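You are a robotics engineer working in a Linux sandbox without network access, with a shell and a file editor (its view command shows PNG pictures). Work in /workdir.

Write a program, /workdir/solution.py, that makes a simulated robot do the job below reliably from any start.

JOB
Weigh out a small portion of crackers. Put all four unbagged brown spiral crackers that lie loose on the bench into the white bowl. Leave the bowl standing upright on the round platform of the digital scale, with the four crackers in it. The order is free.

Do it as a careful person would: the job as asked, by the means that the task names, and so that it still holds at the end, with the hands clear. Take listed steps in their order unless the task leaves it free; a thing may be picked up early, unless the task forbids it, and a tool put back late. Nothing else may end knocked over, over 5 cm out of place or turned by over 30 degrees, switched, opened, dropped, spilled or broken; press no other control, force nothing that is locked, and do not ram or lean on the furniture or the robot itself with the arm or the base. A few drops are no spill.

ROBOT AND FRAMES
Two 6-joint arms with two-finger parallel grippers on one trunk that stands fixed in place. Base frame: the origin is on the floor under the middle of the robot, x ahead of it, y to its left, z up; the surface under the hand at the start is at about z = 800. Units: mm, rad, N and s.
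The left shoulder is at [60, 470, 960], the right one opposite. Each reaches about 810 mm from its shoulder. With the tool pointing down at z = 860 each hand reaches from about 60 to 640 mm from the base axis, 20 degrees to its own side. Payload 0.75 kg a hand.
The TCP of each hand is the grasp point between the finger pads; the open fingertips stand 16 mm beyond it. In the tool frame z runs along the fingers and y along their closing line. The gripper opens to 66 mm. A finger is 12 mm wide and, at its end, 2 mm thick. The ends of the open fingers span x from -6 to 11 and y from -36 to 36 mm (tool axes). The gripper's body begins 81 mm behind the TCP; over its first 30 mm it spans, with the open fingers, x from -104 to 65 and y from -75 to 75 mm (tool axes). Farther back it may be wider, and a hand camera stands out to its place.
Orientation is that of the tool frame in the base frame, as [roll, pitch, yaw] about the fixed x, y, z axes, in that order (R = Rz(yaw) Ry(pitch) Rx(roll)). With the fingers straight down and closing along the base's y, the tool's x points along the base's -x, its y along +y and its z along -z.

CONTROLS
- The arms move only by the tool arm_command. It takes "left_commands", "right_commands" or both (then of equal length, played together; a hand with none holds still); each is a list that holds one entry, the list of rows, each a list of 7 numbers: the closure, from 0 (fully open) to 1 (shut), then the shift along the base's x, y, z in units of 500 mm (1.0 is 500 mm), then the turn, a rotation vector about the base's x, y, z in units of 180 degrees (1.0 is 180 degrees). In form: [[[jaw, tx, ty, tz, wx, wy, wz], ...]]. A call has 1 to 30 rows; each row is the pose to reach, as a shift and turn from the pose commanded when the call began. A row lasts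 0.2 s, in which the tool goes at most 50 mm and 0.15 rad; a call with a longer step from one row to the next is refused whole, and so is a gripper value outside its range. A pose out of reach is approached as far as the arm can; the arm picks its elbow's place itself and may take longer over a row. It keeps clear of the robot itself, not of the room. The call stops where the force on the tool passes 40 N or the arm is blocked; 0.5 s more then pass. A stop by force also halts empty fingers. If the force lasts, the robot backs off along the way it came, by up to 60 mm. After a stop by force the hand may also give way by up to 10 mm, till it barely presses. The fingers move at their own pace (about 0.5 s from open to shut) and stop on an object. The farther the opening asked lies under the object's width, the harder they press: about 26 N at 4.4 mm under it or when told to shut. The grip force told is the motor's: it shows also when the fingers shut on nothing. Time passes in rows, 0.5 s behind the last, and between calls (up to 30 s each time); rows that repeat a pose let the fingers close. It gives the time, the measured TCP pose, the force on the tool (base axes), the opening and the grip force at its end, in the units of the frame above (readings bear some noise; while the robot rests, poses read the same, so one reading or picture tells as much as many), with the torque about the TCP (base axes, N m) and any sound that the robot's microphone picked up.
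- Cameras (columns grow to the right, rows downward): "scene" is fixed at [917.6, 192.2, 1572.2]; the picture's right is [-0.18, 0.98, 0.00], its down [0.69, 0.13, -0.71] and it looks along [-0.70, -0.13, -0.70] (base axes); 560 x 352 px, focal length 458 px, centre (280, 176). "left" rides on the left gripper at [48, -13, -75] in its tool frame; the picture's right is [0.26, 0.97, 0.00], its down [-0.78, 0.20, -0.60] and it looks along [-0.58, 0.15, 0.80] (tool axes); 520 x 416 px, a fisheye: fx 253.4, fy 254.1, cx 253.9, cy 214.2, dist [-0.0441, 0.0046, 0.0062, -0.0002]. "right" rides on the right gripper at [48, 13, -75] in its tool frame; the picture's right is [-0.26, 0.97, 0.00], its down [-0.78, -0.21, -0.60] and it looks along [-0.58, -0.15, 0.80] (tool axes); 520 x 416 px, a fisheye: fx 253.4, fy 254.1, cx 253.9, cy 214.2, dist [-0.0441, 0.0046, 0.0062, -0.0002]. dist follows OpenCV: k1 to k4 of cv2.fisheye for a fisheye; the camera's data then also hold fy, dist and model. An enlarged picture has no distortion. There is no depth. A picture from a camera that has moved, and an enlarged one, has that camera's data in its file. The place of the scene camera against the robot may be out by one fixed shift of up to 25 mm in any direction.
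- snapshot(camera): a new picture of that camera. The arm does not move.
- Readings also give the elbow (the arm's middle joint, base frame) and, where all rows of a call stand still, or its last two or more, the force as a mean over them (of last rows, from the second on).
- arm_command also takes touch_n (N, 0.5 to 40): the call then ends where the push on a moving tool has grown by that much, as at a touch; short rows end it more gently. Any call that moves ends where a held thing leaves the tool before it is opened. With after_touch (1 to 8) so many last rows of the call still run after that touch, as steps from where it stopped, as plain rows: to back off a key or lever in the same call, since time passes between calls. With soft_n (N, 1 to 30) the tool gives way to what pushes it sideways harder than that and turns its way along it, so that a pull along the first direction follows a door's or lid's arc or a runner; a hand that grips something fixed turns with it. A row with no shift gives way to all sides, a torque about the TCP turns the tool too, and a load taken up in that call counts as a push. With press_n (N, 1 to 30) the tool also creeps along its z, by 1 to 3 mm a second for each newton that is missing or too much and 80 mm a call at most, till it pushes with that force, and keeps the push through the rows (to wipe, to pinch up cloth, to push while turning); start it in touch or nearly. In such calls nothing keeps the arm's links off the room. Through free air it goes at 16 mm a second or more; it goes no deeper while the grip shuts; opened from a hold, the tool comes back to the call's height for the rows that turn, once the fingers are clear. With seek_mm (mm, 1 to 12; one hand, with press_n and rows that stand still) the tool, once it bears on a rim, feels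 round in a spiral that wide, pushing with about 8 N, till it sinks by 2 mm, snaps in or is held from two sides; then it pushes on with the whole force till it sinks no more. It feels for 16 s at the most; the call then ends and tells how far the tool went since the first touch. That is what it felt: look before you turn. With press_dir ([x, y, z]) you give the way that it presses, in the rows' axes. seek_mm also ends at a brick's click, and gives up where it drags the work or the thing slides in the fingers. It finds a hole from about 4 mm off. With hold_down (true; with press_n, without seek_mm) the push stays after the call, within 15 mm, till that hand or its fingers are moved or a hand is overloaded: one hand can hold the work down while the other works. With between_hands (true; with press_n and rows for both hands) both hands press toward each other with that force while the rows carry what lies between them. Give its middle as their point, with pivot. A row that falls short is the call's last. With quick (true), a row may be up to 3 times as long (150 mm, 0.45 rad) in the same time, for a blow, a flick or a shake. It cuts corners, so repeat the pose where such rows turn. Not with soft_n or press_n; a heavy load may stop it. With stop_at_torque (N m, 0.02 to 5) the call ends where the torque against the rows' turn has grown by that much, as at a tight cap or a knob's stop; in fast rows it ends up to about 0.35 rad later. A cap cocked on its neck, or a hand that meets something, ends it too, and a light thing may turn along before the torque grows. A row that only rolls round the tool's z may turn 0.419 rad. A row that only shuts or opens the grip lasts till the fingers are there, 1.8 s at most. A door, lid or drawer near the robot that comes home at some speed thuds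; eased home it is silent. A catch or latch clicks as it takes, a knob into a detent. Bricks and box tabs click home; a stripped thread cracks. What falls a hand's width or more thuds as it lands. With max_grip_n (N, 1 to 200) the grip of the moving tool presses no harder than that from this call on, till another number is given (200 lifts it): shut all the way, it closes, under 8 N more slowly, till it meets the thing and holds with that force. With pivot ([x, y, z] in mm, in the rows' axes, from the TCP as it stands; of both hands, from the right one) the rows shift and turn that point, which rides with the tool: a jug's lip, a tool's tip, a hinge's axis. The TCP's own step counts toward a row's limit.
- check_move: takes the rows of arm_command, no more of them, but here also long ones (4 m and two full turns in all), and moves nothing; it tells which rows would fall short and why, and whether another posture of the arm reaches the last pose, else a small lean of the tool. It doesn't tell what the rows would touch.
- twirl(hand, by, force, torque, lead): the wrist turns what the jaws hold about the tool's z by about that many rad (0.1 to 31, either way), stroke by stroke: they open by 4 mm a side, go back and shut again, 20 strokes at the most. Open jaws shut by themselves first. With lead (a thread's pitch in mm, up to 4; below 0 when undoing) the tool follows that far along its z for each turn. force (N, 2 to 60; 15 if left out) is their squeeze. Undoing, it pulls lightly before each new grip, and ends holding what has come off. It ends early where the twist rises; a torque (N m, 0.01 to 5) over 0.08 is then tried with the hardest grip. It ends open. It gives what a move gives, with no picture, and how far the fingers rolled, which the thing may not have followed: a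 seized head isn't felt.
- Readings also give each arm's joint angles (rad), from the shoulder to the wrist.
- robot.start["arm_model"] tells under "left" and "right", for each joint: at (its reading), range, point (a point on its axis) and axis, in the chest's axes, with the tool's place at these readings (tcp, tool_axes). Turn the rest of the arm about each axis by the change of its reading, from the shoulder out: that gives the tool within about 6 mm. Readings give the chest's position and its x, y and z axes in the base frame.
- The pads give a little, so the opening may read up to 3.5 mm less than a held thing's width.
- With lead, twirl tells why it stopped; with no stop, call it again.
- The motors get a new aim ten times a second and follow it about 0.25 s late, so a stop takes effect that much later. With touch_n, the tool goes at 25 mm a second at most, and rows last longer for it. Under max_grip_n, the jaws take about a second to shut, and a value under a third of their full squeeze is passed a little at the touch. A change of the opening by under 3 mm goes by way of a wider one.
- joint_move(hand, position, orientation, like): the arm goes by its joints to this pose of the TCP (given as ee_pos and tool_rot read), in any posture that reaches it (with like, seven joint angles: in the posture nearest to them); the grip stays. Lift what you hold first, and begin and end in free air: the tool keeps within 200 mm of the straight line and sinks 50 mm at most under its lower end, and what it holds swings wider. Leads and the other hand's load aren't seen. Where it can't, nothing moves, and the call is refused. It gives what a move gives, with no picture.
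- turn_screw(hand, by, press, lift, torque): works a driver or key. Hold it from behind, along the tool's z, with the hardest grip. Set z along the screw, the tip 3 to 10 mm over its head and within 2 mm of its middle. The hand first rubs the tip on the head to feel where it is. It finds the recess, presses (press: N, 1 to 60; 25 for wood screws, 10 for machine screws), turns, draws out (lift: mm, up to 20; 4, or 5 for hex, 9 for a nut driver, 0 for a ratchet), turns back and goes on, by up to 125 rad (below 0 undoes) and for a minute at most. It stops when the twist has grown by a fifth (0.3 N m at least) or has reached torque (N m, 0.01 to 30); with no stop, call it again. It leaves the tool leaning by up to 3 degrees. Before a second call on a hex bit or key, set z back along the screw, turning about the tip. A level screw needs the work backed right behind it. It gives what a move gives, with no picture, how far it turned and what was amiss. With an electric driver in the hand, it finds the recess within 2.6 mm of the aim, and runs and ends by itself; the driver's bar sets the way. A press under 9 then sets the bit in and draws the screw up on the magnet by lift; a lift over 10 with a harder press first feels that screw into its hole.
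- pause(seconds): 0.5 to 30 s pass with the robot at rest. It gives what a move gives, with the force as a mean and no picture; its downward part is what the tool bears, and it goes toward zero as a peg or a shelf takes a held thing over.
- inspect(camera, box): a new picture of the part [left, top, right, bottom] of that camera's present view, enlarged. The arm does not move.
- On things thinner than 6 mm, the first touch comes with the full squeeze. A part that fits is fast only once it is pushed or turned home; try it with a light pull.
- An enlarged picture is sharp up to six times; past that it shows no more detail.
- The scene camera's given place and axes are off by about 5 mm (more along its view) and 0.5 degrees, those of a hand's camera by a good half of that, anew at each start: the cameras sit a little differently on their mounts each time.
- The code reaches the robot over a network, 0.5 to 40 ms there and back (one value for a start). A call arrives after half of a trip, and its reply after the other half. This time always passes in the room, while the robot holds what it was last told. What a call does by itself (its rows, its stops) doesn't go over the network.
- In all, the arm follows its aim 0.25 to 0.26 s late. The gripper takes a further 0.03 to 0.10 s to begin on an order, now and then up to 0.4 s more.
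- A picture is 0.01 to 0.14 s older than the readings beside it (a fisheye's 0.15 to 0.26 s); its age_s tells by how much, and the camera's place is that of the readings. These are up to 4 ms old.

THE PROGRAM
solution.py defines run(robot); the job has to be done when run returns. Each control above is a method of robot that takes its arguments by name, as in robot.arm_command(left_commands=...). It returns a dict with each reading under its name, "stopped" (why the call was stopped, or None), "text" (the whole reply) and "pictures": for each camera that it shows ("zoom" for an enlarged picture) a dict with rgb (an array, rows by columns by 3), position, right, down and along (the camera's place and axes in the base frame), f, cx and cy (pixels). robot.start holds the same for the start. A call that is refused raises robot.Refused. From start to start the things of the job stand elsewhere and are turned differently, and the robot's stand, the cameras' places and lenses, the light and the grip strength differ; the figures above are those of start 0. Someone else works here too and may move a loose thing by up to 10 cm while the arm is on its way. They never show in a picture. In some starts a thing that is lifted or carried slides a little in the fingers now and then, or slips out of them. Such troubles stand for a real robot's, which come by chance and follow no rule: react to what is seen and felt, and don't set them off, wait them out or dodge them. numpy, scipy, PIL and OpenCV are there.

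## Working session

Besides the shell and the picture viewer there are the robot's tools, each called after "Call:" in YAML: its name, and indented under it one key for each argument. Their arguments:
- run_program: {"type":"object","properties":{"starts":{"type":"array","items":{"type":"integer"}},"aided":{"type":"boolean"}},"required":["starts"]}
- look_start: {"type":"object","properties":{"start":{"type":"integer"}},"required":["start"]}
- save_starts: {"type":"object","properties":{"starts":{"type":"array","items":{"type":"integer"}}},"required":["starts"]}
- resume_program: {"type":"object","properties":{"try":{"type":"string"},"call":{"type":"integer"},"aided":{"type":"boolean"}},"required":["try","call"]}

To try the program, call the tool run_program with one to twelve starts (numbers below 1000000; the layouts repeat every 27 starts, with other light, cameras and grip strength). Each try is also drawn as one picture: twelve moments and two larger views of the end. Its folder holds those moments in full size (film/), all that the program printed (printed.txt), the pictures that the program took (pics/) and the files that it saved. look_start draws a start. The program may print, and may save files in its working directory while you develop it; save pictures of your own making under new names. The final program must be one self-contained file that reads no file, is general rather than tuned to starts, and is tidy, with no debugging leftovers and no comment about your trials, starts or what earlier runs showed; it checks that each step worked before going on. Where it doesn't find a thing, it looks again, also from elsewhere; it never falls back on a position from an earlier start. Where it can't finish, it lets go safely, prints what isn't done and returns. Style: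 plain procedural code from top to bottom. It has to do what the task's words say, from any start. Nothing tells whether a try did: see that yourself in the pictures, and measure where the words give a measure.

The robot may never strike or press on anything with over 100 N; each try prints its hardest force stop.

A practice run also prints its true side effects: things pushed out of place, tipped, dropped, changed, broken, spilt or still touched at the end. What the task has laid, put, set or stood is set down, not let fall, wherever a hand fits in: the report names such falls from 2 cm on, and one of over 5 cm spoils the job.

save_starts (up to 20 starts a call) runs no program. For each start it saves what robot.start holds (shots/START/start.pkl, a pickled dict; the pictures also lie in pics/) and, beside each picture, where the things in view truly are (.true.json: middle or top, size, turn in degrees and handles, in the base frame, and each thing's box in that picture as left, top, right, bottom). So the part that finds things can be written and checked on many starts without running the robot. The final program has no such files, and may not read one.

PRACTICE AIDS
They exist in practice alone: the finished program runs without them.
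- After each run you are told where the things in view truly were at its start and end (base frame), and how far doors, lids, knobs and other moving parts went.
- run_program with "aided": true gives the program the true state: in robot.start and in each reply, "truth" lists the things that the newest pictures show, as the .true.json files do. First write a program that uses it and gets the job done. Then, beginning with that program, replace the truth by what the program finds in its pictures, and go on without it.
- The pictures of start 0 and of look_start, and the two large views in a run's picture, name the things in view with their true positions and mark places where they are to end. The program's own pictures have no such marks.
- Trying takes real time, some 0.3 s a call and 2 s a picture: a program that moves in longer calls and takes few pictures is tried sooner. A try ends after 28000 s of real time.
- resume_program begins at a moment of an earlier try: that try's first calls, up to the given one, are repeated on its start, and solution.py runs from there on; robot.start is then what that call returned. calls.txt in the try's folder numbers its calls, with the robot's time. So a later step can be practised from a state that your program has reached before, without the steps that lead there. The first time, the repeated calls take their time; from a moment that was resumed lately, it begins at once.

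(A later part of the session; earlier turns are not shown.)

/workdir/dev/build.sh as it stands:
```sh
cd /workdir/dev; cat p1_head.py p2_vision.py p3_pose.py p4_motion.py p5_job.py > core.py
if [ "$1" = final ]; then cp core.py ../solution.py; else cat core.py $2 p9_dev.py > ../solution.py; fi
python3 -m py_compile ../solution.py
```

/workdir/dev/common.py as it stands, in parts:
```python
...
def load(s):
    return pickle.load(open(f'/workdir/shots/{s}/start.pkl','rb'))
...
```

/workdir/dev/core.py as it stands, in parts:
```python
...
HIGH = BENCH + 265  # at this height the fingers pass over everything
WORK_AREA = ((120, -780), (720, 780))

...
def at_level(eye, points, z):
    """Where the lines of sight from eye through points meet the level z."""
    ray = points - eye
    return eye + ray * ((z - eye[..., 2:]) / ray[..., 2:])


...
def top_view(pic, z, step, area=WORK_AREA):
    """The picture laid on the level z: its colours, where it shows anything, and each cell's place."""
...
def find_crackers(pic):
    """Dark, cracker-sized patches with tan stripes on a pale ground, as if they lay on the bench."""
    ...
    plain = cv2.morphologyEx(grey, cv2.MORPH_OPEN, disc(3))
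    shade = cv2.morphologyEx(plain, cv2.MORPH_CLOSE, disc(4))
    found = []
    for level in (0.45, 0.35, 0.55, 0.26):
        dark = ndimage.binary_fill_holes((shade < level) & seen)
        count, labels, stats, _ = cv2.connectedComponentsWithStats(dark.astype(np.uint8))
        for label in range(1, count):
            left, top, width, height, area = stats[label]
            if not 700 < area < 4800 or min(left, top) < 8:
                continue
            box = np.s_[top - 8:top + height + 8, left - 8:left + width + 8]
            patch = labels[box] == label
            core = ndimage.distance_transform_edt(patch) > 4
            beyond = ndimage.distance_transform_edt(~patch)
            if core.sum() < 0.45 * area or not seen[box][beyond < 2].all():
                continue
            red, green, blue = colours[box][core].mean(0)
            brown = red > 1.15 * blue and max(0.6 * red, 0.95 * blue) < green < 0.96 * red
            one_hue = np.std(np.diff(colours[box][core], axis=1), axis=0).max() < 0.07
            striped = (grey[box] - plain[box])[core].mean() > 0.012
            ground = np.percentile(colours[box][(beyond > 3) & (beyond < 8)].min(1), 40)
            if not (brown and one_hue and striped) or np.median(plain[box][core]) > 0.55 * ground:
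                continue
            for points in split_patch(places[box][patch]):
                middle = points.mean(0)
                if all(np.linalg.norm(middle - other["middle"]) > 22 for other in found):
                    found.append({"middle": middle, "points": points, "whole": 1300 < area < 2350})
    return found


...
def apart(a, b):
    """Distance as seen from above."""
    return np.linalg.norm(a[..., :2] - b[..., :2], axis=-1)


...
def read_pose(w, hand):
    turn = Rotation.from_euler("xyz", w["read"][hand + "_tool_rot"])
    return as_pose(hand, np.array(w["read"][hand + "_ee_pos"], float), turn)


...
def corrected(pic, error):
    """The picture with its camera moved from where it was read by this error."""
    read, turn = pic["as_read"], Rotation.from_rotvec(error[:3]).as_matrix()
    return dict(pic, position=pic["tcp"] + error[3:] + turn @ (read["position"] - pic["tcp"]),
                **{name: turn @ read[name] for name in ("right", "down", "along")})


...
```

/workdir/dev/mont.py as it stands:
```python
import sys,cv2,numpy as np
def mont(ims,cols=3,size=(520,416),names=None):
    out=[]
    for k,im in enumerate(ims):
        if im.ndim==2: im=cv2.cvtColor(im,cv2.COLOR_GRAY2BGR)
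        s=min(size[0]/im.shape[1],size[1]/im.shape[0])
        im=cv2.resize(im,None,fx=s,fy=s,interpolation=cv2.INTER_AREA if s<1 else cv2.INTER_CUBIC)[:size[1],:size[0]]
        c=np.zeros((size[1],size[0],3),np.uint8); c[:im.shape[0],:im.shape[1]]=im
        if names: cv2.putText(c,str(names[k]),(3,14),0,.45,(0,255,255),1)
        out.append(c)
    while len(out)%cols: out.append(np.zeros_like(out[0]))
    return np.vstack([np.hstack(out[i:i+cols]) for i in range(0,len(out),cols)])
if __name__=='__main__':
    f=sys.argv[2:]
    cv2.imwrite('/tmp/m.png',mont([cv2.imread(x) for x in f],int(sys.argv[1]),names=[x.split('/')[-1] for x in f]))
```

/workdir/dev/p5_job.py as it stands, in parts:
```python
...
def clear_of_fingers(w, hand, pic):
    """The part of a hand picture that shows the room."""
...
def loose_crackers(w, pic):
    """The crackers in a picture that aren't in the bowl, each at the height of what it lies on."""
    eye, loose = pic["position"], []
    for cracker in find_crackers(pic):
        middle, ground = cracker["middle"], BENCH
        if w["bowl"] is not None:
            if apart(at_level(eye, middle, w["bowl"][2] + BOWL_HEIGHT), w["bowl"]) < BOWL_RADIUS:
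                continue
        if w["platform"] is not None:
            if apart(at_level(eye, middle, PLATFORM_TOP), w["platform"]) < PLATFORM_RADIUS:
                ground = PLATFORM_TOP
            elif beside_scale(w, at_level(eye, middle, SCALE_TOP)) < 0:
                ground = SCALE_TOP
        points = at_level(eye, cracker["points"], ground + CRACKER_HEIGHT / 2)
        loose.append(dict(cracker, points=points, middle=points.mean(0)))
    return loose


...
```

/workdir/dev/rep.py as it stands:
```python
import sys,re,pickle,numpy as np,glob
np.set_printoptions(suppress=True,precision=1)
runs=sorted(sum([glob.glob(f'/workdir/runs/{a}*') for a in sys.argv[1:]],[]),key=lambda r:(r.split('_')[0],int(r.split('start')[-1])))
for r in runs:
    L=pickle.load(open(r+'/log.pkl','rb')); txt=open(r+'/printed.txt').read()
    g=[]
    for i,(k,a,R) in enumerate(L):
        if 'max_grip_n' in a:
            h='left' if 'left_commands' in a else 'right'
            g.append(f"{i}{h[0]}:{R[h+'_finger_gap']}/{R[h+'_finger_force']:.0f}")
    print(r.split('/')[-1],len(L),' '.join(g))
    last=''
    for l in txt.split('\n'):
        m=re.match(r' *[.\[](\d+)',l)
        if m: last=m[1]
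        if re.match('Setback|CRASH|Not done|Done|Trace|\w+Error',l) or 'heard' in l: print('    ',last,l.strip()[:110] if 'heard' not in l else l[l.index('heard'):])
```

Call:
run_program:
  starts: [0,2,4,5,6,7]
  aided: true

```text
start 0: the program ran to its end; ended at 293 s after 203 calls; force stops 0; side effects: none; picture: runs/011_start0/film.png
truly, at the start (base frame, mm): spiral cracker middle [474.0, -95.0, 802.0], turned -157.0 degrees; weighing bowl middle [335.0, 4.0, 828.0], turned 20.0 degrees; spiral cracker middle [287.0, -144.0, 803.0], turned 173.0 degrees; spiral cracker middle [334.0, -285.0, 803.0], turned -28.0 degrees; spiral cracker middle [412.0, 405.0, 803.0], turned -31.0 degrees; round scale platform middle [480.0, 170.0, 831.0], turned -90.0 degrees; power key middle [380.0, 151.0, 826.0], slid to -0.0 (shut 0.0, open 2.0); tare key middle [380.0, 128.0, 826.0], slid to -0.0 (shut 0.0, open 2.0); digital scale middle [450.0, 170.0, 814.0], turned -90.0 degrees; label bowl middle [672.0, 243.0, 822.0], turned -90.0 degrees; snack label middle [676.0, 241.0, 810.0], turned -112.0 degrees; see-through lid middle [563.0, -291.0, 806.0], turned -42.0 degrees
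truly, at the end (base frame, mm): spiral cracker middle [468.0, 172.0, 846.0], turned -152.0 degrees; weighing bowl middle [469.0, 171.0, 864.0], turned 16.0 degrees; spiral cracker middle [464.0, 161.0, 842.0], turned -171.0 degrees; spiral cracker middle [467.0, 171.0, 852.0], turned 45.0 degrees; spiral cracker middle [476.0, 173.0, 857.0], turned -39.0 degrees; round scale platform middle [481.0, 169.0, 831.0], turned -90.0 degrees; bucket lid middle [472.0, -472.0, 981.0], turned -90.0 degrees; round flowered jar middle [469.0, -468.0, 886.0], turned 110.0 degrees; power key middle [380.0, 151.0, 826.0], slid to -0.0 (shut 0.0, open 2.0); tare key middle [380.0, 128.0, 826.0], slid to -0.0 (shut 0.0, open 2.0); digital scale middle [450.0, 170.0, 814.0], turned -90.0 degrees; see-through lid middle [563.0, -291.0, 806.0], turned -42.0 degrees
truly, parts that move: power key slides from 0 (shut) to 2 (open) mm: -0 at the start, -0 to -0 on the way, -0 at the end; tare key slides from 0 (shut) to 2 (open) mm: -0 at the start, -0 to -0 on the way, -0 at the end; tape roll turns from 0 (shut) to 360 (open) degrees: 0 at the start, 0 to 0 on the way, 0 at the end

start 2: the program ran to its end; ended at 353 s after 241 calls; force stops 0; side effects: none; picture: runs/011_start2/film.png
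truly, at the start (base frame, mm): spiral cracker middle [499.0, -81.0, 802.0], turned 158.0 degrees; weighing bowl middle [319.0, 4.0, 828.0], turned 71.0 degrees; spiral cracker middle [305.0, -169.0, 803.0], turned -36.0 degrees; spiral cracker middle [318.0, -259.0, 803.0], turned 76.0 degrees; spiral cracker middle [467.0, 345.0, 803.0], turned -56.0 degrees; round scale platform middle [480.0, 170.0, 831.0], turned -90.0 degrees; tare key middle [380.0, 128.0, 826.0], slid to -0.0 (shut 0.0, open 2.0); power key middle [380.0, 151.0, 826.0], slid to -0.0 (shut 0.0, open 2.0); digital scale middle [450.0, 170.0, 814.0], turned -90.0 degrees; bucket lid middle [472.0, -472.0, 981.0], turned -90.0 degrees
truly, at the end (base frame, mm): spiral cracker middle [486.0, 167.0, 847.0], turned -129.0 degrees; weighing bowl middle [484.0, 166.0, 864.0], turned 78.0 degrees; spiral cracker middle [482.0, 157.0, 842.0], turned -85.0 degrees; spiral cracker middle [487.0, 168.0, 852.0], turned 88.0 degrees; spiral cracker middle [486.0, 164.0, 858.0], turned -54.0 degrees; round scale platform middle [480.0, 169.0, 831.0], turned -90.0 degrees; bucket lid middle [472.0, -472.0, 981.0], turned -90.0 degrees; round flowered jar middle [469.0, -468.0, 886.0], turned 110.0 degrees; power key middle [380.0, 151.0, 826.0], slid to -0.0 (shut 0.0, open 2.0); tare key middle [380.0, 128.0, 826.0], slid to -0.0 (shut 0.0, open 2.0); digital scale middle [450.0, 170.0, 814.0], turned -90.0 degrees; see-through lid middle [563.0, -291.0, 806.0], turned -42.0 degrees
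truly, parts that move: tare key slides from 0 (shut) to 2 (open) mm: -0 at the start, -0 to -0 on the way, -0 at the end; power key slides from 0 (shut) to 2 (open) mm: -0 at the start, -0 to -0 on the way, -0 at the end; tape roll turns from 0 (shut) to 360 (open) degrees: 0 at the start, 0 to 0 on the way, 0 at the end

start 4: the program ran to its end; ended at 786 s after 467 calls; force stops 0; side effects: none; picture: runs/011_start4/film.png
truly, at the start (base frame, mm): spiral cracker middle [467.0, -99.0, 802.0], turned -127.0 degrees; weighing bowl middle [332.0, -54.0, 828.0], turned 95.0 degrees; spiral cracker middle [314.0, -245.0, 803.0], turned -104.0 degrees; spiral cracker middle [385.0, -175.0, 803.0], turned -173.0 degrees; spiral cracker middle [454.0, 416.0, 803.0], turned 52.0 degrees; round scale platform middle [480.0, 170.0, 831.0], turned -90.0 degrees; tare key middle [380.0, 128.0, 826.0], slid to -0.0 (shut 0.0, open 2.0); power key middle [380.0, 151.0, 826.0], slid to -0.0 (shut 0.0, open 2.0); bucket lid middle [472.0, -472.0, 981.0], turned -90.0 degrees; see-through lid middle [563.0, -291.0, 806.0], turned -42.0 degrees; digital scale middle [450.0, 170.0, 814.0], turned -90.0 degrees; round flowered jar middle [469.0, -468.0, 886.0], turned 110.0 degrees; zip bag bundle middle [697.0, -109.0, 806.0], turned -91.0 degrees; zip bag middle [713.0, -111.0, 813.0]; zip bag middle [719.0, -112.0, 813.0]; zip bag middle [722.0, -106.0, 812.0]
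truly, at the end (base frame, mm): weighing bowl middle [493.0, 164.0, 864.0], turned 93.0 degrees; spiral cracker middle [489.0, 164.0, 852.0], turned -103.0 degrees; spiral cracker middle [502.0, 169.0, 847.0], turned -137.0 degrees; spiral cracker middle [501.0, 146.0, 852.0], turned -2.0 degrees; round scale platform middle [481.0, 169.0, 831.0], turned -89.0 degrees; bucket lid middle [472.0, -472.0, 981.0], turned -90.0 degrees; round flowered jar middle [469.0, -468.0, 886.0], turned 110.0 degrees; power key middle [380.0, 151.0, 826.0], slid to -0.0 (shut 0.0, open 2.0); tare key middle [380.0, 128.0, 826.0], slid to -0.0 (shut 0.0, open 2.0); digital scale middle [450.0, 170.0, 814.0], turned -90.0 degrees; see-through lid middle [563.0, -291.0, 806.0], turned -42.0 degrees
truly, parts that move: tare key slides from 0 (shut) to 2 (open) mm: -0 at the start, -0 to -0 on the way, -0 at the end; power key slides from 0 (shut) to 2 (open) mm: -0 at the start, -0 to -0 on the way, -0 at the end; tape roll turns from 0 (shut) to 360 (open) degrees: 0 at the start, 0 to 0 on the way, 0 at the end

start 5: the program ran to its end; ended at 442 s after 287 calls; force stops 0; side effects: none; picture: runs/011_start5/film.png
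truly, at the start (base frame, mm): spiral cracker middle [467.0, -174.0, 802.0], turned 75.0 degrees; weighing bowl middle [425.0, -46.0, 828.0], turned 95.0 degrees; spiral cracker middle [378.0, -205.0, 803.0], turned 94.0 degrees; spiral cracker middle [277.0, -222.0, 803.0], turned 172.0 degrees; spiral cracker middle [431.0, 238.0, 803.0], turned 92.0 degrees; round scale platform middle [480.0, 120.0, 831.0], turned -90.0 degrees; tare key middle [380.0, 78.0, 826.0], slid to -0.0 (shut 0.0, open 2.0); power key middle [380.0, 101.0, 826.0], slid to -0.0 (shut 0.0, open 2.0); digital scale middle [450.0, 120.0, 814.0], turned -90.0 degrees; label bowl middle [673.0, 193.0, 822.0], turned -90.0 degrees; see-through lid middle [563.0, -341.0, 806.0], turned -42.0 degrees; bucket lid middle [472.0, -522.0, 981.0], turned -90.0 degrees; snack label middle [677.0, 191.0, 810.0], turned -112.0 degrees; tape dispenser middle [723.0, 94.0, 822.0], turned -86.0 degrees; tape roll middle [738.0, 95.0, 833.0], turned to 0.0 degrees (shut 0.0, open 360.0); round flowered jar middle [469.0, -518.0, 886.0], turned 110.0 degrees
truly, at the end (base frame, mm): spiral cracker middle [476.0, 117.0, 842.0], turned 82.0 degrees; weighing bowl middle [477.0, 117.0, 864.0], turned 103.0 degrees; spiral cracker middle [474.0, 112.0, 847.0], turned 88.0 degrees; spiral cracker middle [474.0, 117.0, 852.0], turned -175.0 degrees; spiral cracker middle [475.0, 113.0, 858.0], turned 128.0 degrees; round scale platform middle [480.0, 119.0, 831.0], turned -90.0 degrees; bucket lid middle [472.0, -522.0, 981.0], turned -90.0 degrees; round flowered jar middle [469.0, -518.0, 886.0], turned 110.0 degrees; see-through lid middle [563.0, -341.0, 806.0], turned -42.0 degrees; power key middle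 [380.0, 101.0, 826.0], slid to -0.0 (shut 0.0, open 2.0)
truly, parts that move: tare key slides from 0 (shut) to 2 (open) mm: -0 at the start, -0 to -0 on the way, -0 at the end; power key slides from 0 (shut) to 2 (open) mm: -0 at the start, -0 to -0 on the way, -0 at the end; tape roll turns from 0 (shut) to 360 (open) degrees: 0 at the start, 0 to 0 on the way, 0 at the end

start 6: the program ran to its end; ended at 620 s after 396 calls; force stops 0; side effects: none; picture: runs/011_start6/film.png
truly, at the start (base frame, mm): spiral cracker middle [490.0, -3.0, 802.0], turned -116.0 degrees; weighing bowl middle [360.0, 0.0, 828.0], turned -90.0 degrees; spiral cracker middle [266.0, -125.0, 803.0], turned -65.0 degrees; spiral cracker middle [278.0, -218.0, 803.0], turned 53.0 degrees; spiral cracker middle [355.0, 346.0, 803.0], turned -103.0 degrees; round scale platform middle [480.0, 170.0, 831.0], turned -90.0 degrees; tare key middle [380.0, 128.0, 826.0], slid to -0.0 (shut 0.0, open 2.0); power key middle [380.0, 151.0, 826.0], slid to -0.0 (shut 0.0, open 2.0); digital scale middle [450.0, 170.0, 814.0], turned -90.0 degrees; see-through lid middle [563.0, -291.0, 806.0], turned -42.0 degrees; bucket lid middle [472.0, -472.0, 981.0], turned -90.0 degrees; round flowered jar middle [469.0, -468.0, 886.0], turned 110.0 degrees; zip bag bundle middle [697.0, -109.0, 806.0], turned -91.0 degrees; zip bag middle [713.0, -111.0, 813.0]
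truly, at the end (base frame, mm): spiral cracker middle [467.0, 174.0, 849.0], turned -74.0 degrees; weighing bowl middle [485.0, 167.0, 864.0], turned -73.0 degrees; spiral cracker middle [489.0, 161.0, 842.0], turned -59.0 degrees; spiral cracker middle [484.0, 161.0, 848.0], turned 85.0 degrees; spiral cracker middle [472.0, 152.0, 854.0], turned -73.0 degrees; round scale platform middle [480.0, 169.0, 831.0], turned -90.0 degrees; bucket lid middle [472.0, -472.0, 981.0], turned -90.0 degrees; round flowered jar middle [469.0, -468.0, 886.0], turned 110.0 degrees; power key middle [380.0, 151.0, 826.0], slid to -0.0 (shut 0.0, open 2.0); tare key middle [380.0, 128.0, 826.0], slid to -0.0 (shut 0.0, open 2.0); digital scale middle [450.0, 170.0, 814.0], turned -90.0 degrees; see-through lid middle [563.0, -291.0, 806.0], turned -42.0 degrees; cheese stick bag middle [601.0, 434.0, 813.0], turned 132.0 degrees
truly, parts that move: tare key slides from 0 (shut) to 2 (open) mm: -0 at the start, -0 to -0 on the way, -0 at the end; power key slides from 0 (shut) to 2 (open) mm: -0 at the start, -0 to -0 on the way, -0 at the end; tape roll turns from 0 (shut) to 360 (open) degrees: 0 at the start, 0 to 0 on the way, 0 at the end

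start 7: the program ran to its end; ended at 631 s after 375 calls; force stops 0; side effects: label tipped; label tipped; label tipped; label tipped; label tipped; label tipped; picture: runs/011_start7/film.png
truly, at the start (base frame, mm): spiral cracker middle [480.0, -175.0, 802.0], turned 166.0 degrees; weighing bowl middle [339.0, -89.0, 828.0], turned -107.0 degrees; spiral cracker middle [446.0, -236.0, 803.0], turned 8.0 degrees; spiral cracker middle [357.0, -333.0, 803.0], turned 25.0 degrees; spiral cracker middle [308.0, 272.0, 803.0], turned -132.0 degrees; round scale platform middle [480.0, 70.0, 831.0], turned -90.0 degrees; power key middle [380.0, 51.0, 826.0], slid to -0.0 (shut 0.0, open 2.0); tare key middle [380.0, 28.0, 826.0], slid to -0.0 (shut 0.0, open 2.0); digital scale middle [450.0, 70.0, 814.0], turned -90.0 degrees; snack label middle [665.0, 147.0, 809.0], turned -80.0 degrees; label bowl middle [672.0, 143.0, 822.0], turned -90.0 degrees; snack label middle [676.0, 141.0, 810.0], turned -112.0 degrees; label backing middle [676.0, 141.0, 810.0], turned -112.0 degrees; bucket lid middle [472.0, -572.0, 981.0], turned -90.0 degrees; cheese stick bag middle [601.0, 334.0, 813.0], turned 132.0 degrees; tape dispenser middle [723.0, 44.0, 822.0], turned -86.0 degrees
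truly, at the end (base frame, mm): weighing bowl middle [473.0, 67.0, 864.0], turned -111.0 degrees; spiral cracker middle [472.0, 72.0, 852.0], turned 51.0 degrees; spiral cracker middle [472.0, 63.0, 858.0], turned -87.0 degrees; round scale platform middle [480.0, 69.0, 831.0], turned -90.0 degrees; bucket lid middle [472.0, -572.0, 981.0], turned -90.0 degrees; round flowered jar middle [469.0, -568.0, 886.0], turned 110.0 degrees; cheese stick bag middle [493.0, 227.0, 813.0]; see-through lid middle [563.0, -391.0, 806.0], turned -42.0 degrees
truly, parts that move: power key slides from 0 (shut) to 2 (open) mm: -0 at the start, -0 to -0 on the way, -0 at the end; tare key slides from 0 (shut) to 2 (open) mm: -0 at the start, -0 to -0 on the way, -0 at the end; tape roll turns from 0 (shut) to 360 (open) degrees: 0 at the start, 0 to 0 on the way, 0 at the end
```

```bash
cd /workdir/dev; python3 rep.py 011
```

```text
011_start0 204 34r:44.7/3 67r:39.4/7 97r:44.9/5 125r:44.9/6 151l:3.7/9 152l:3.7/9 187l:40.5/7
     102 Setback: stopped in row 5 (right hand): the held thing left the tool; the commanded pose is now the measured o
     203 Done: the bowl stands on the scale with the four crackers in it.
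011_start2 242 32r:50.9/5 55r:56.3/2 78r:35.2/8 97r:34.2/6 128r:39.2/5 159r:41.3/6 186l:2.9/9 187l:2.7/9 227l:39.7/6
     34 Setback: the cracker isn't held across its width
     57 Setback: the cracker isn't held across its width
     79 Setback: stopped in row 3 (right hand): the held thing left the tool; the commanded pose is now the measured o
     241 Done: the bowl stands on the scale with the four crackers in it.
011_start4 468 37r:58.6/6 64r:41.3/8 97r:39.4/5 127r:35.4/7 173l:5.1/8 174l:4.6/33 224l:38.9/5 246l:0.0/26 267l:40.5/6 390l:8.4/6 444l:2.7/8 445l:1.9/33
     41 Setback: the cracker isn't held across its width
     145 Setback: the cracker isn't where it was last seen
     150 Setback: the cracker isn't where it was last seen
     154 Setback: the cracker isn't where it was last seen
     158 Setback: the cracker isn't where it was last seen
     226 Setback: the cracker isn't held across its width
     246 Setback: the cracker isn't held across its width
     284 Setback: the cracker isn't where it was last seen
     289 Setback: the cracker isn't where it was last seen
     327 Setback: the cracker isn't where it was last seen
     331 Setback: the cracker isn't where it was last seen
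     390 Setback: the cracker isn't held across its width
     417 Setback: the cracker isn't where it was last seen
     421 Setback: the cracker isn't where it was last seen
     426 Setback: the cracker isn't where it was last seen
     430 Setback: the cracker isn't where it was last seen
     467 Not done: only 1 of the 4 crackers are known to be in the bowl.
011_start5 288 34r:38.2/7 65r:41.4/5 98r:45.0/5 135l:2.5/7 136l:1.8/33 185l:38.9/5 207l:35.3/4
     116 Setback: the cracker isn't where it was last seen
     120 Setback: the cracker isn't where it was last seen
     187 Setback: the cracker isn't held across its width
     287 Not done: only 2 of the 4 crackers are known to be in the bowl.
011_start6 397 34r:35.5/4 70r:0.0/2 92l:0.0/18 115r:40.8/5 143l:3.8/7 144l:3.4/24 194l:35.3/5 220l:40.6/6 286l:4.3/8 287l:3.8/24 363l:4.3/6 364l:4.3/6
     70 Setback: the cracker isn't held across its width
     92 Setback: the cracker isn't held across its width
     237 Setback: the cracker isn't where it was last seen
     241 Setback: the cracker isn't where it was last seen
     311 Setback: the cracker isn't where it was last seen
     316 Setback: the cracker isn't where it was last seen
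     396 Not done: only 2 of the 4 crackers are known to be in the bowl.
011_start7 376 34r:42.3/8 63r:34.8/8 93r:41.7/6 157l:13.8/4 208l:16.8/4 246l:3.0/13 247l:3.0/12 289l:40.5/9
     111 Setback: the cracker isn't where it was last seen
     115 Setback: the left hand has no room at the cracker
     120 Setback: the left hand has no room at the cracker
     124 Setback: the cracker isn't where it was last seen
     128 Setback: the cracker isn't where it was last seen
     133 Setback: the left hand has no room at the cracker
     137 Setback: the left hand has no room at the cracker
     157 heard: thud
     157 Setback: the cracker isn't held across its width
     183 Setback: the cracker isn't where it was last seen
     187 Setback: the cracker isn't where it was last seen
     208 Setback: the cracker isn't held across its width
     233 Setback: the cracker isn't where it was last seen
     306 Setback: the cracker isn't where it was last seen
     375 Not done: only 2 of the 4 crackers are known to be in the bowl.
/workdir/dev/rep.py:16: SyntaxWarning: invalid escape sequence '\w'
  if re.match('Setback|CRASH|Not done|Done|Trace|\w+Error',l) or 'heard' in l: print('    ',last,l.strip()[:110] if 'heard' not in l else l[l.index('heard'):])
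```

```bash
cd /workdir/dev; cat > ds.py <<'E'
import pickle,re,sys,glob,os,numpy as np,core as C
def looks(r):
    """(call, corrected pic, truth, read) of all pictures of a run"""
    L=pickle.load(open(f'{r}/log.pkl','rb')); txt=open(f'{r}/printed.txt').read()
    errs={int(m[1]):np.r_[np.radians(np.array(m[3].split(),float)),np.array(m[4].split(),float)] for m in re.finditer(r'\[(\d+)\] look (\w+) err \[(.*?)\] \[(.*?)\]',txt)}
    read=None
    for n,(k,a,R) in enumerate(L):
        if k!='snapshot': read=R; continue
        hand=a['camera']; pic=R['pictures'][hand]; w={'read':read}
        if hand!='scene':
            if n not in errs: continue
            pic=C.corrected(dict(pic,as_read=pic,tcp=C.read_pose(w,hand)[:3],clear=C.clear_of_fingers(w,hand,pic)),errs[n])
        yield n,hand,pic,R.get('truth'),read
def runs(args): return sorted(sum([glob.glob(f'/workdir/runs/{a}*') for a in args],[]))
E
cat > t_fp.py <<'E'
from ds import *
import cv2
from mont import mont
from multiprocessing import Pool
def crop(pic,p):
    c,s,_=C.top_view(pic,802.5,0.8,(p[:2]-60,p[:2]+60)); return np.clip(c*200*(0.6+0.4*s[...,None]),0,255).astype(np.uint8)[...,::-1].copy()
def f(r):
    fp=[];fn=[];tp=[]
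    for n,hand,pic,T,read in looks(r):
        if T is None: continue
        eye=pic['position']
        cr=[np.array(t['centre']) for t in T if t['name']=='spiral cracker']
        bowl=[np.array(t['centre']) for t in T if t['name']=='weighing bowl']
        F=C.find_crackers(pic); name=r.split('/')[-1].replace('start','')+':'+str(n)
        for c in F:
            d=np.linalg.norm(c['middle']-eye)
            if all(C.apart(C.at_level(eye,t,802.5),c['middle'])>40 for t in cr): fp.append((name+' '+str(c['middle'][:2].astype(int)),crop(pic,c['middle']),c.get('dbg'),d))
            else: tp.append((name,c.get('dbg'),d))
        for t in cr:
            if t[2]<805 and t[2]>790 and (hand=='scene' or C.apart(t,eye)<0.7*(eye[2]-800)) and all(C.apart(t,c['middle'])>40 for c in F) and C.top_view(pic,802.5,2.,(t[:2]-30,t[:2]+30))[1].all(): fn.append((name,crop(pic,t)))
    return fp,fn,tp
if __name__=='__main__':
    R=Pool(2).map(f,runs(sys.argv[1:])); fp,fn,tp=(sum([r[k] for r in R],[]) for k in range(3))
    print('fp',len(fp),'fn',len(fn),'tp',len(tp)); pickle.dump((fp,fn,tp),open('/tmp/fp.pkl','wb'))
    print([x[0] for x in fp][:60])
    A=fp[:40]+fn[:20]
    if A: cv2.imwrite('/tmp/m.png',mont([x[1] for x in A],10,(150,150),[x[0].split(' ')[0]+('' if ' ' in x[0] else ' FN') for x in A]))
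E
time python3 t_fp.py 010 011
```

```text
fp 60 fn 1 tp 635
['011_2:7 [710 379]', '011_2:7 [708 333]', '011_4:7 [705 381]', '011_4:7 [699 344]', '011_4:7 [708 471]', '011_4:7 [707 437]', '011_4:9 [707 384]', '011_4:9 [700 347]', '011_4:9 [707 474]', '011_4:9 [706 441]', '011_4:231 [710 371]', '011_4:231 [712 329]', '011_4:233 [710 362]', '011_4:233 [714 326]', '011_4:342 [711 371]', '011_4:342 [710 330]', '011_4:370 [710 371]', '011_4:370 [708 317]', '011_4:424 [707 354]', '011_4:424 [703 304]', '011_5:4 [390 239]', '011_6:251 [709 377]', '011_6:251 [707 326]', '011_7:1 [707 401]', '011_7:1 [704 362]', '011_7:14 [294 234]', '011_7:111 [710 269]', '011_7:111 [705 235]', '011_7:115 [708 277]', '011_7:115 [702 241]', '011_7:122 [710 275]', '011_7:122 [703 238]', '011_7:126 [708 276]', '011_7:126 [699 237]', '011_7:128 [706 274]', '011_7:128 [699 235]', '011_7:131 [711 371]', '011_7:131 [707 330]', '011_7:133 [709 277]', '011_7:133 [701 242]', '011_7:133 [711 370]', '011_7:133 [708 329]', '011_7:135 [708 273]', '011_7:135 [701 237]', '011_7:137 [708 274]', '011_7:137 [701 237]', '011_7:139 [708 274]', '011_7:139 [701 238]', '011_7:141 [706 266]', '011_7:141 [705 218]', '011_7:181 [706 278]', '011_7:181 [673 235]', '011_7:181 [697 377]', '011_7:181 [683 326]', '011_7:189 [698 377]', '011_7:189 [687 334]', '011_7:191 [699 378]', '011_7:191 [686 335]', '011_7:196 [690 363]', '011_7:196 [689 325]']
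real	1m5.163s
user	1m50.046s
sys	0m8.104s
```

View /tmp/m.png

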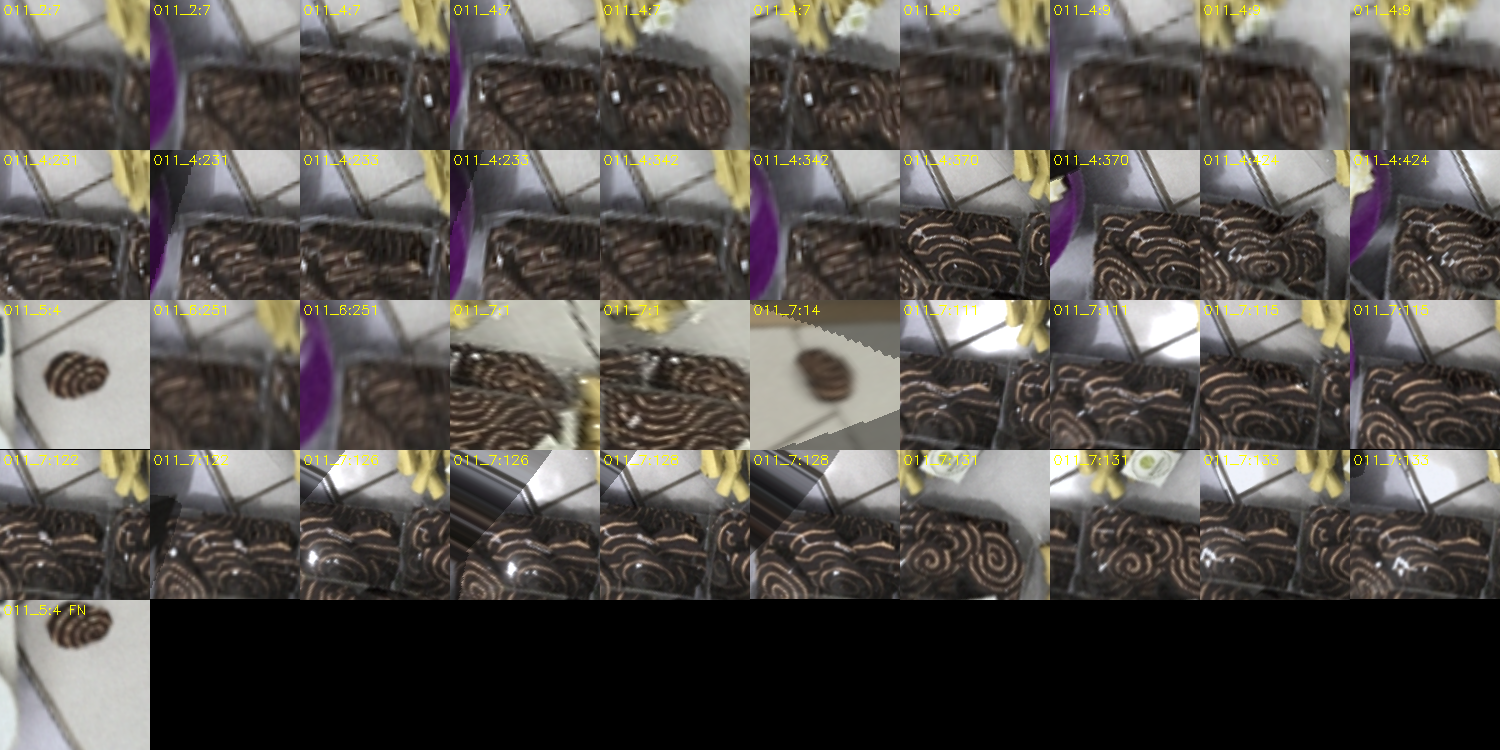

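```bash
cd /workdir/dev; python3 - <<'E'
s=open('p2_vision.py').read()
s=s.replace('''            if not 700 < area < 4800 or min(left, top) < 8:
''','''            border = min(left, top, dark.shape[1] - left - width, dark.shape[0] - top - height)
            if not 700 < area < 4800 or border < 8:
''')
open('p2_vision.py','w').write(s)
E
sh build.sh; sed -i 's/(720, 780))/(900, 780))/; s/"whole": 1300 < area < 2350}/"whole": 1300 < area < 2350, "dbg": (area, ground, level, np.median(plain[box][core])\/ground, (grey[box] - plain[box])[core].mean())}/' core.py; python3 t_fp.py 010 011; python3 - <<'E'
import pickle,numpy as np
np.set_printoptions(suppress=True,precision=2,linewidth=200)
fp,fn,tp=pickle.load(open('/tmp/fp.pkl','rb'))
for x in fp[:20]: print(x[0],np.array(x[2]),int(x[3]))
A=np.array([x[1] for x in tp]); print(np.percentile(A,[0,1,5,50,95,99,100],axis=0))
E
```

```text
fp 33 fn 1 tp 635
['010_2:59 [ 846 -177]', '010_2:306 [724 399]', '010_2:306 [715 356]', '010_3:142 [731 228]', '010_3:142 [721 187]', '010_3:161 [722 245]', '010_3:161 [712 201]', '010_3:161 [844 353]', '010_3:161 [835 309]', '010_3:169 [722 245]', '010_3:169 [713 197]', '011_2:212 [729 383]', '011_2:212 [725 345]', '011_4:233 [729 381]', '011_4:233 [723 341]', '011_4:346 [761 626]', '011_4:370 [853 -46]', '011_4:370 [847 -83]', '011_5:4 [390 239]', '011_5:120 [797 254]', '011_6:237 [795 290]', '011_7:14 [294 234]', '011_7:196 [690 363]', '011_7:196 [689 325]', '011_7:235 [737 311]', '011_7:273 [774 326]', '011_7:273 [769 275]', '011_7:304 [779 331]', '011_7:304 [773 281]', '011_7:306 [708 384]', '011_7:306 [680 360]', '011_7:308 [679 368]', '011_7:308 [709 384]']
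010_2:59 [ 846 -177] [1631.      0.38    0.26    0.52    0.02] 493
010_2:306 [724 399] [1688.      0.31    0.26    0.54    0.02] 407
010_2:306 [715 356] [1688.      0.31    0.26    0.54    0.02] 381
010_3:142 [731 228] [2096.      0.39    0.26    0.49    0.02] 475
010_3:142 [721 187] [2096.      0.39    0.26    0.49    0.02] 473
010_3:161 [722 245] [2133.      0.35    0.26    0.48    0.03] 439
010_3:161 [712 201] [2133.      0.35    0.26    0.48    0.03] 412
010_3:161 [844 353] [2468.      0.31    0.26    0.55    0.02] 586
010_3:161 [835 309] [2468.      0.31    0.26    0.55    0.02] 556
010_3:169 [722 245] [2264.      0.33    0.26    0.49    0.02] 460
010_3:169 [713 197] [2264.      0.33    0.26    0.49    0.02] 439
011_2:212 [729 383] [2057.      0.34    0.26    0.47    0.02] 393
011_2:212 [725 345] [2057.      0.34    0.26    0.47    0.02] 387
011_4:233 [729 381] [2196.      0.35    0.26    0.43    0.02] 410
011_4:233 [723 341] [2196.      0.35    0.26    0.43    0.02] 410
011_4:346 [761 626] [1012.      0.54    0.45    0.55    0.04] 499
011_4:370 [853 -46] [2335.      0.36    0.26    0.53    0.02] 572
011_4:370 [847 -83] [2335.      0.36    0.26    0.53    0.02] 599
011_5:4 [390 239] [1329.      0.88    0.45    0.28    0.07] 388
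011_5:120 [797 254] [935.     0.37   0.26   0.54   0.04] 318
[[1041.      0.37    0.26    0.1     0.01]
 [1179.8     0.4     0.26    0.14    0.02]
 [1372.5     0.62    0.35    0.16    0.04]
 [1688.      0.89    0.45    0.23    0.1 ]
 [3621.9     0.98    0.45    0.38    0.13]
 [4275.      1.      0.45    0.51    0.16]
 [4799.      1.01    0.55    0.54    0.18]]
```

```bash
cd /workdir/runs; p(){ echo "== $1"; awk -v a=$2 -v b=$3 '{ if (match($0,/^ *[.\[][0-9]+/)) { s=substr($0,RSTART,RLENGTH); gsub(/[^0-9]/,"",s); n=s+0 } if (n>=a && n<=b && $0 !~ /ring/) print }' $1/printed.txt | cut -c1-165; }; declare -f p > ../dev/p.sh; p 011_start2 29 34; p 011_start2 53 57; p 011_start2 76 84; p 011_start0 95 103;  p 011_start6 66 70; p 011_start6 88 92
```

```text
== 011_start2
    .29 r true [ 310.1 -171.3  819.2] [  0.2   0.  130.5] lag [-0.4 -1.6  7.3] [-0.2  1.5  0.2] F [0.9 1.1 9.4] gap 65.9 0.1
    .30 r true [ 310.2 -171.3  819.2] [  0.2   0.  130.5] lag [-0.3 -1.6  8.8] [-0.2  1.5  0.2] F [ 0.9 -1.1 14.2] gap 65.9 0.0
    .31 r true [ 310.1 -171.4  819.2] [  0.2   0.  130.5] lag [-0.4 -1.7  6.5] [-0.2  1.5  0.2] F [ 4.   3.  11.7] gap 65.9 0.1
    .32 r true [ 306.9 -174.   818.6] [ -0.4   0.3 130.4] lag [-3.7 -4.2  6. ] [-0.9  1.8  0.1] F [-1.7 -2.8 12. ] gap 50.9 4.6
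    .33 r true [ 304.5 -177.4  826. ] [ -1.6   1.4 130.3] lag [-6.5 -7.2 -8.8] [-2.   3.   0.1] F [-1.4 -0.9 -9.6] gap 34.7 0.0
    .34 r true [ 307.  -173.7  840.8] [ -0.3   0.2 130.3] lag [-6.2 -6.9 -9.4] [-1.9  2.9 -0. ] F [ 1.5  1.2 -8.9] gap 16.6 0.1
Setback: the cracker isn't held across its width
[34 t=47.9] recover
[34 t=47.9] let_go right 22
== 011_start2
    .53 r true [ 310.8 -173.9  819.9] [  0.1  -0.2 -30.1] lag [-0.7 -1.4  8.8] [ 0.2 -0.9  0.1] F [ 3.2  0.6 14.1] gap 65.1 0.0
    .54 r true [ 310.7 -173.8  819.9] [  0.1  -0.2 -30.1] lag [-0.8 -1.3  6.9] [ 0.2 -0.9  0.1] F [-2.  -3.4  9.5] gap 65.1 0.1
    .55 r true [ 310.6 -173.9  819.9] [  0.1  -0.2 -30.1] lag [-0.9 -1.4  6.9] [ 0.2 -1.   0.2] F [ 1.7  0.1 11.4] gap 56.3 2.4
    .56 r true [ 305.6 -179.7  825.2] [ -1.6   1.4 -30.5] lag [-6.4 -6.6 -9.2] [-1.4  0.7 -0. ] F [-0.7  0.4 -9.6] gap 37.4 0.1
    .57 r true [ 311.1 -173.4  843. ] [  0.2  -0.2 -30.4] lag [-5.6 -6.3 -8.5] [-1.3  0.7 -0.2] F [ 2.6  2.7 -6.7] gap 19.4 0.0
Setback: the cracker isn't held across its width
[57 t=84.9] recover
[57 t=84.9] let_go right 22
== 011_start2
    .76 r true [ 310.7 -173.   822.1] [ -0.1  -0.1 112.8] lag [-3.9 -4.4  8.5] [-0.5  1.6  0.2] F [-7.4 -8.  10.9] gap 65.3 0.1
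    .77 r true [ 310.5 -173.   822.1] [ -0.1  -0.  112.7] lag [-4.1 -4.4  3.8] [-0.5  1.7  0.1] F [-8.5 -8.5  4.6] gap 65.4 0.2
    .78 r true [ 311.3 -172.2  822. ] [  0.1  -0.  112.8] lag [-3.3 -3.6  3.8] [-0.3  1.7  0.1] F [-4.8 -5.1  3.1] gap 35.2 8.3
    .79 r true [ 308.8 -175.4  830. ] [ -1.    1.  112.8] lag [-6.1 -6.3 -9.8] [-1.3  2.8  0.3] F [-1.  -0.1 -9.8] gap 35.2 7.7
Setback: stopped in row 3 (right hand): the held thing left the tool; the commanded pose is now the measured one
[80 t=119.0] recover
[80 t=119.0] let_go right 22
    .81 r true [ 311.8 -172.4  845.3] [ -0.2  -0.  112.4] lag [ 0.  -0.1 -0.1] [0. 0. 0.] F [1.1 0.5 0.5] gap 45.9 0.1
    .82 r true [ 311.4 -174.7  931.9] [ -2.4   1.  111.7] lag [  0.1   0.3 -11.6] [-1.2  1.1  0.1] F [ 0.3 -0.1 -9.4] gap 45.9 0.1
    .83 r true [ 311.3 -174.8  932.5] [ -2.2   0.9 111.6] lag [ -0.    0.2 -11. ] [-1.1  1.   0. ] F [ 1.6  1.5 -7.8] gap 65.9 0.1
    .84 r true [ 311.5 -173.9 1003.7] [-3.1  0.5 49.3] lag [  2.    2.1 -11. ] [-2.   0.6 -0.1] F [ 0.4  0.3 -8.3] gap 65.9 0.1
      TRUTH [('spiral', [297, -173, 803], 0)]
== 011_start0
    .95 r true [ 336.7 -286.6  817.5] [-0.2 -4.6 -1.1] lag [-0.7 -1.4 10. ] [ 0.9 -0.8  0.2] F [ 2.1  1.1 11.6] gap 66.0 0.1
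    .96 r true [ 336.7 -286.6  817.5] [-0.2 -4.6 -1.1] lag [-0.7 -1.4  8.4] [ 0.9 -0.8  0.2] F [0.7 0.5 9.2] gap 66.0 0.1
    .97 r true [ 336.2 -286.7  817.5] [-0.3 -4.5 -1.5] lag [-1.2 -1.4  8.4] [ 0.8 -0.7 -0.2] F [0.4 0.2 5.5] gap 44.9 5.3
    .98 r true [ 329.8 -292.4  826.1] [-1.9 -2.7 -1.5] lag [-8.  -6.6 -4.9] [-0.6  1.3 -0.1] F [ -1.1  -0.5 -11. ] gap 44.7 4.9
    .99 r true [ 336.3 -286.6  839.6] [-0.1 -4.4 -1.5] lag [-7.9 -6.6 -4.9] [-0.4  1.3 -0.1] F [ 2.2  1.9 -8.8] gap 44.7 5.1
[99 t=137.5] lay_in_bowl right 0.08
   release right [337.1   0.6 839. ] [-0.   0.  30.9] 0.3
    .100 r true [ 340.5 -159.4  848.4] [ 1.4 -4.2 11.9] lag [-2.6 -5.6  4.5] [ 0.7 -0.  -0.3] F [-10.9 -12.2   0.9] gap 44.4 5.0
    .101 r true [ 338.6 -161.7  879.5] [-0.4 -2.9 11.7] lag [ -5.   -7.6 -10.9] [-0.9  1.5 -0.2] F [-0.8 -1.5 -9.6] gap 44.4 4.6
    .102 r true [ 341.  -158.3  895.2] [ 1.3 -4.2 12.1] lag [ -4.5  -6.6 -10.9] [-1.1  1.4  0. ] F [ 1.7  1.9 -8.3] gap 44.4 5.2
Setback: stopped in row 5 (right hand): the held thing left the tool; the commanded pose is now the measured one
[103 t=143.4] recover
[103 t=143.4] let_go right 22
== 011_start6
    .66 r true [486.3  -9.6 813.9] [ 31.2   8.  105.1] lag [-0.4 -3.   4.6] [-0.1  1.7 -0.1] F [-5.2 -6.   6.7] gap 66.0 0.1
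    .67 r true [486.3  -9.6 813.9] [ 31.3   8.  105. ] lag [-0.4 -3.   6.1] [-0.   1.6 -0.2] F [-6.7 -6.9  8.2] gap 66.0 0.0
    .68 r true [486.2  -9.5 813.9] [ 31.3   8.1 105.1] lag [-0.4 -3.   7.6] [-0.   1.7 -0.1] F [-6.4 -7.   9.8] gap 66.0 0.0
    .69 r true [486.2  -9.7 813.9] [ 31.3   8.1 105. ] lag [-0.4 -3.1  1.6] [-0.   1.7 -0.2] F [-11.8  -9.9   5.2] gap 66.0 0.0
    .70 r true [486.9 -10.2 813.9] [ 31.4   8.2 104.8] lag [ 0.2 -3.6  1.7] [ 0.1  1.8 -0.3] F [-1.2 -2.7  5.5] gap 0.0 1.9
Setback: the cracker isn't held across its width
[70 t=94.6] recover
[70 t=94.6] let_go right 22
== 011_start6
    .88 l true [487.2  14.6 824.2] [ -26.     9.4 -110. ] lag [-1.7  4.6 -0.6] [ 0.4  2.  -0.1] F [-14.9  12.3   3.9] gap 66.0 0.0
    .89 l true [487.3  14.6 824.2] [ -26.     9.4 -110. ] lag [-1.6  4.6  0.9] [ 0.4  2.  -0.1] F [-13.6  11.9   5.4] gap 66.0 0.1
    .90 l true [487.3  14.6 824.1] [ -26.2    9.3 -109.8] lag [-1.5  4.7  2.3] [0.3 1.9 0.1] F [13.6 -7.2  9.8] gap 66.0 0.2
    .91 l true [487.3  14.7 824. ] [ -26.3    9.4 -109.8] lag [-1.5  4.7 -0.6] [0.2 2.  0. ] F [ 5.9 -2.3  7.2] gap 66.0 0.0
    .92 l true [487.5  13.8 823.7] [ -26.1    9.2 -110. ] lag [-1.3  3.8 -1. ] [ 0.4  1.9 -0.1] F [-5.7  5.6  4.2] gap 0.0 17.6
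Setback: the cracker isn't held across its width
[92 t=135.6] recover
[92 t=135.6] let_go left 22
```

```bash
cd /workdir/runs; . ../dev/p.sh; p 011_start6 49 65; p 011_start6 71 87 | grep -v '^ *\.7'; p 011_start6 93 116 | grep -E 'TRUTH|grasp|look|\.11[2-5]'
```

```text
== 011_start6
  [49] look right err [-2.2 -2.8  2.1] [-7.9  8.9 -5.3] links 81 2
   things bowl [360.2  -1.3 800. ] plat [482.  170.8 836. ] loose [486.3  -2.1 802.5] [ 279.6 -217.9  802.5] [355.2 341.5 802.5] [1572]
   cracker (array([486.3,  -2.1, 802.5]), 1572)
   grasp [488.1  -6.2 816.7] [ 31.    8.3 105. ] 7.4
    .50 r true [494.6 -48.4 880.6] [ 29.8  11.4 105. ] lag [-3.2 -2.  -0.4] [-0.4  1.7 -0.2] F [-25.3 -15.4  -1.9] gap 66.0 0.1
    .51 r true [498.5 -35.7 867.3] [ 31.4   8.5 105.5] lag [ 0.2 -3.4  3.5] [-0.1  1.8  0.2] F [2.  0.1 5.7] gap 66.0 0.0
  [52] look right err [-2.1 -3.3  2.3] [-12.3  10.3 -10.2] links 41 3
   cracker (array([484.8,  -4.5, 802.5]), 1512)
    .53 r true [488.7 -21.8 837.2] [ 31.2   7.9 104.9] lag [-0.4 -3.3  2.7] [0.1 1.4 0.1] F [-4.6 -4.   3.2] gap 66.0 0.0
  [54] look right err [-2.1 -3.3  2. ] [-12.3  10.3  -9.3] links 84 4
   cracker (array([483.7,  -6.7, 802.5]), 1440)
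[54 t=71.5] touch_down right [485.5 -10.8 816.7   0.5   0.1   1.8]
    .55 r true [484.3 -12.  827.6] [ 30.6   8.8 104.7] lag [-1.4 -4.3 -0.4] [-0.3  2.  -0.1] F [-26.1 -19.4   1.3] gap 66.0 0.1
    .56 r true [486.7 -10.2 826.5] [ 31.    7.9 104.9] lag [-0.2 -3.7  2.3] [-0.3  1.6 -0.2] F [-0.3 -0.8  4.6] gap 66.0 0.1
    .57 r true [486.5  -9.9 825.2] [ 31.2   7.8 105. ] lag [-0.3 -3.4  2.5] [-0.2  1.5 -0.2] F [6.  3.2 4.4] gap 66.0 0.1
    .58 r true [486.6  -9.8 824.8] [ 31.2   7.8 104.9] lag [-0.3 -3.3  3.6] [-0.2  1.5 -0.2] F [5.5 3.4 4.7] gap 66.0 0.0
    .59 r true [486.4  -9.8 823.4] [ 31.2   7.8 105. ] lag [-0.4 -3.3  3.7] [-0.2  1.5 -0.2] F [3.9 2.3 5.1] gap 66.0 0.1
    .60 r true [485.9 -10.  820.6] [ 31.   8. 105.] lag [-0.9 -3.4  2.4] [-0.3  1.7 -0.1] F [-1.4 -1.6  4.1] gap 66.0 0.0
    .61 r true [486.5  -9.5 819.8] [ 31.1   7.9 105.1] lag [-0.3 -3.   3.1] [-0.2  1.6 -0.1] F [4.7 2.6 4.7] gap 66.0 0.1
    .62 r true [485.7  -9.8 817.4] [ 31.    8.1 105. ] lag [-1.  -3.2  2.2] [-0.3  1.7 -0.1] F [-2.7 -2.7  4.5] gap 66.0 0.1
    .63 r true [486.3  -9.3 816.8] [ 31.2   7.8 105.1] lag [-0.4 -2.7  3.1] [-0.2  1.4 -0.1] F [5.9 3.7 5. ] gap 66.0 0.1
    .64 r true [485.8  -9.8 813.8] [ 31.   8. 105.] lag [-0.9 -3.2  1.6] [-0.3  1.6 -0.2] F [-6.6 -5.4  3.8] gap 66.0 0.0
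    .65 r true [486.3  -9.5 813.7] [ 31.2   8.  105.1] lag [-0.4 -2.9  3. ] [-0.1  1.7 -0.1] F [7.  3.7 6. ] gap 66.0 0.2
== 011_start6
      TRUTH [('spiral', [491, 16, 802], 0)]
  [75] look right err [-2.4 -2.4  2.1] [-9.3  8.  -5.6] links 101 4
   things bowl [355.8   0.3 800. ] plat [476.7 165.3 836. ] loose [484.8  14.  802.5] [ 279.6 -217.9  802.5] [355.2 341.5 802.5] [1514]
   option [484.8  14.  802.5] [355.8   0.3 800. ] 6.5 left
   option [484.8  14.  802.5] [476.7 165.3 836. ] 8.0 left
   option [484.8  14.  802.5] [355.8   0.3 800. ] 6.5 left
[75 t=101.5] pick_cracker left [484.8  14.  802.5]
  [79] look left err [ 1.3 -0.8 -1.1] [-7.6 -3.6  8.7] links 77 3
   things bowl [357.3  -0.2 800. ] plat [478.6 167.5 836. ] loose [485.7  13.2 802.5] [ 279.6 -217.9  802.5] [355.2 341.5 802.5] [1573]
   cracker (array([485.7,  13.2, 802.5]), 1573)
   grasp [486.2  16.6 817. ] [ -25.8    9.4 -110. ] 3.6
    .80 l true [489.5  50.2 897.1] [-22.2   8.6 -90.3] lag [-3.4  2.3 -1.6] [0.4 1.8 0.1] F [-23.9  16.3  -1.8] gap 66.0 0.1
    .81 l true [497.3  52.8 883.4] [ -24.7   11.7 -110.7] lag [-3.   2.1 -0.3] [ 0.7  1.8 -0.1] F [-19.6  11.1   0.8] gap 66.0 0.1
    .82 l true [497.1  42.9 861. ] [ -25.9    9.8 -109.9] lag [-0.7  5.  -5.2] [0.7 2.1 0.3] F [11.  -6.4  2.5] gap 66.0 0.0
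  [83] look left err [ 1.8 -1.  -1.8] [-3.4 -0.4  2.5] links 34 5
   cracker (array([485.5,  12.4, 802.5]), 1624)
    .84 l true [487.5  27.2 841.8] [ -25.6    9.7 -110.6] lag [-2.9  5.7 -2.6] [ 1.   2.3 -0.2] F [-21.1  15.7   1.5] gap 66.0 0.1
  [85] look left err [ 1.4 -1.1 -1.6] [-3.8 -0.9  1.7] links 106 6
   cracker (array([486.2,  11.7, 802.5]), 1694)
[85 t=122.3] touch_down left [486.7  15.1 817.   -0.5   0.2  -1.9]
    .86 l true [487.3  14.5 831.3] [ -26.2    9.2 -110. ] lag [-2.2  5.1 -2.3] [ 0.7  2.1 -0.2] F [-22.1  17.7   1.6] gap 66.0 0.1
    .87 l true [487.5  14.4 825.7] [ -26.1    9.2 -110. ] lag [-1.4  4.4 -0.6] [ 0.4  1.9 -0.1] F [-8.1  7.5  3.6] gap 66.0 0.2
      TRUTH [('spiral', [485, -17, 802], 0)]
  [97] look left err [ 1.5 -1.6 -1. ] [-1.5  0.2  4.3] links 70 3
  [101] look right err [-0.9 -1.7  3.5] [ 0.2  2.  -1.3] links 183 3
   grasp [ 274.4 -220.3  816. ] [-0.   0.  54.8] 0.0
  [104] look right err [-1.3 -1.7  4.5] [-2.6  1.3 -0.7] links 164 3
  [106] look right err [-1.1 -1.6  4.8] [-2.8  1.1  0.2] links 163 3
    .112 r true [ 274.3 -221.2  816.8] [-0.2  0.2 54.4] lag [ 0.9 -1.3  9. ] [ 1.1  0.4 -0.3] F [1.2 0.8 8.4] gap 66.0 0.2
    .113 r true [ 274.4 -221.2  816.7] [-0.2  0.1 54.4] lag [ 1.  -1.3 10.4] [ 1.1  0.3 -0.3] F [ 1.9  1.9 15.6] gap 65.8 0.2
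    .114 r true [ 274.4 -221.2  816.7] [-0.1 -0.  54.4] lag [ 1.  -1.3  8.3] [ 1.1  0.2 -0.3] F [ 0.4 -0.6 10.7] gap 65.8 0.0
    .115 r true [ 274.5 -221.5  816.7] [-0.3 -0.  54.4] lag [ 1.1 -1.6  8.3] [ 1.   0.2 -0.4] F [ 0.5 -1.6  5.9] gap 40.8 4.7
```

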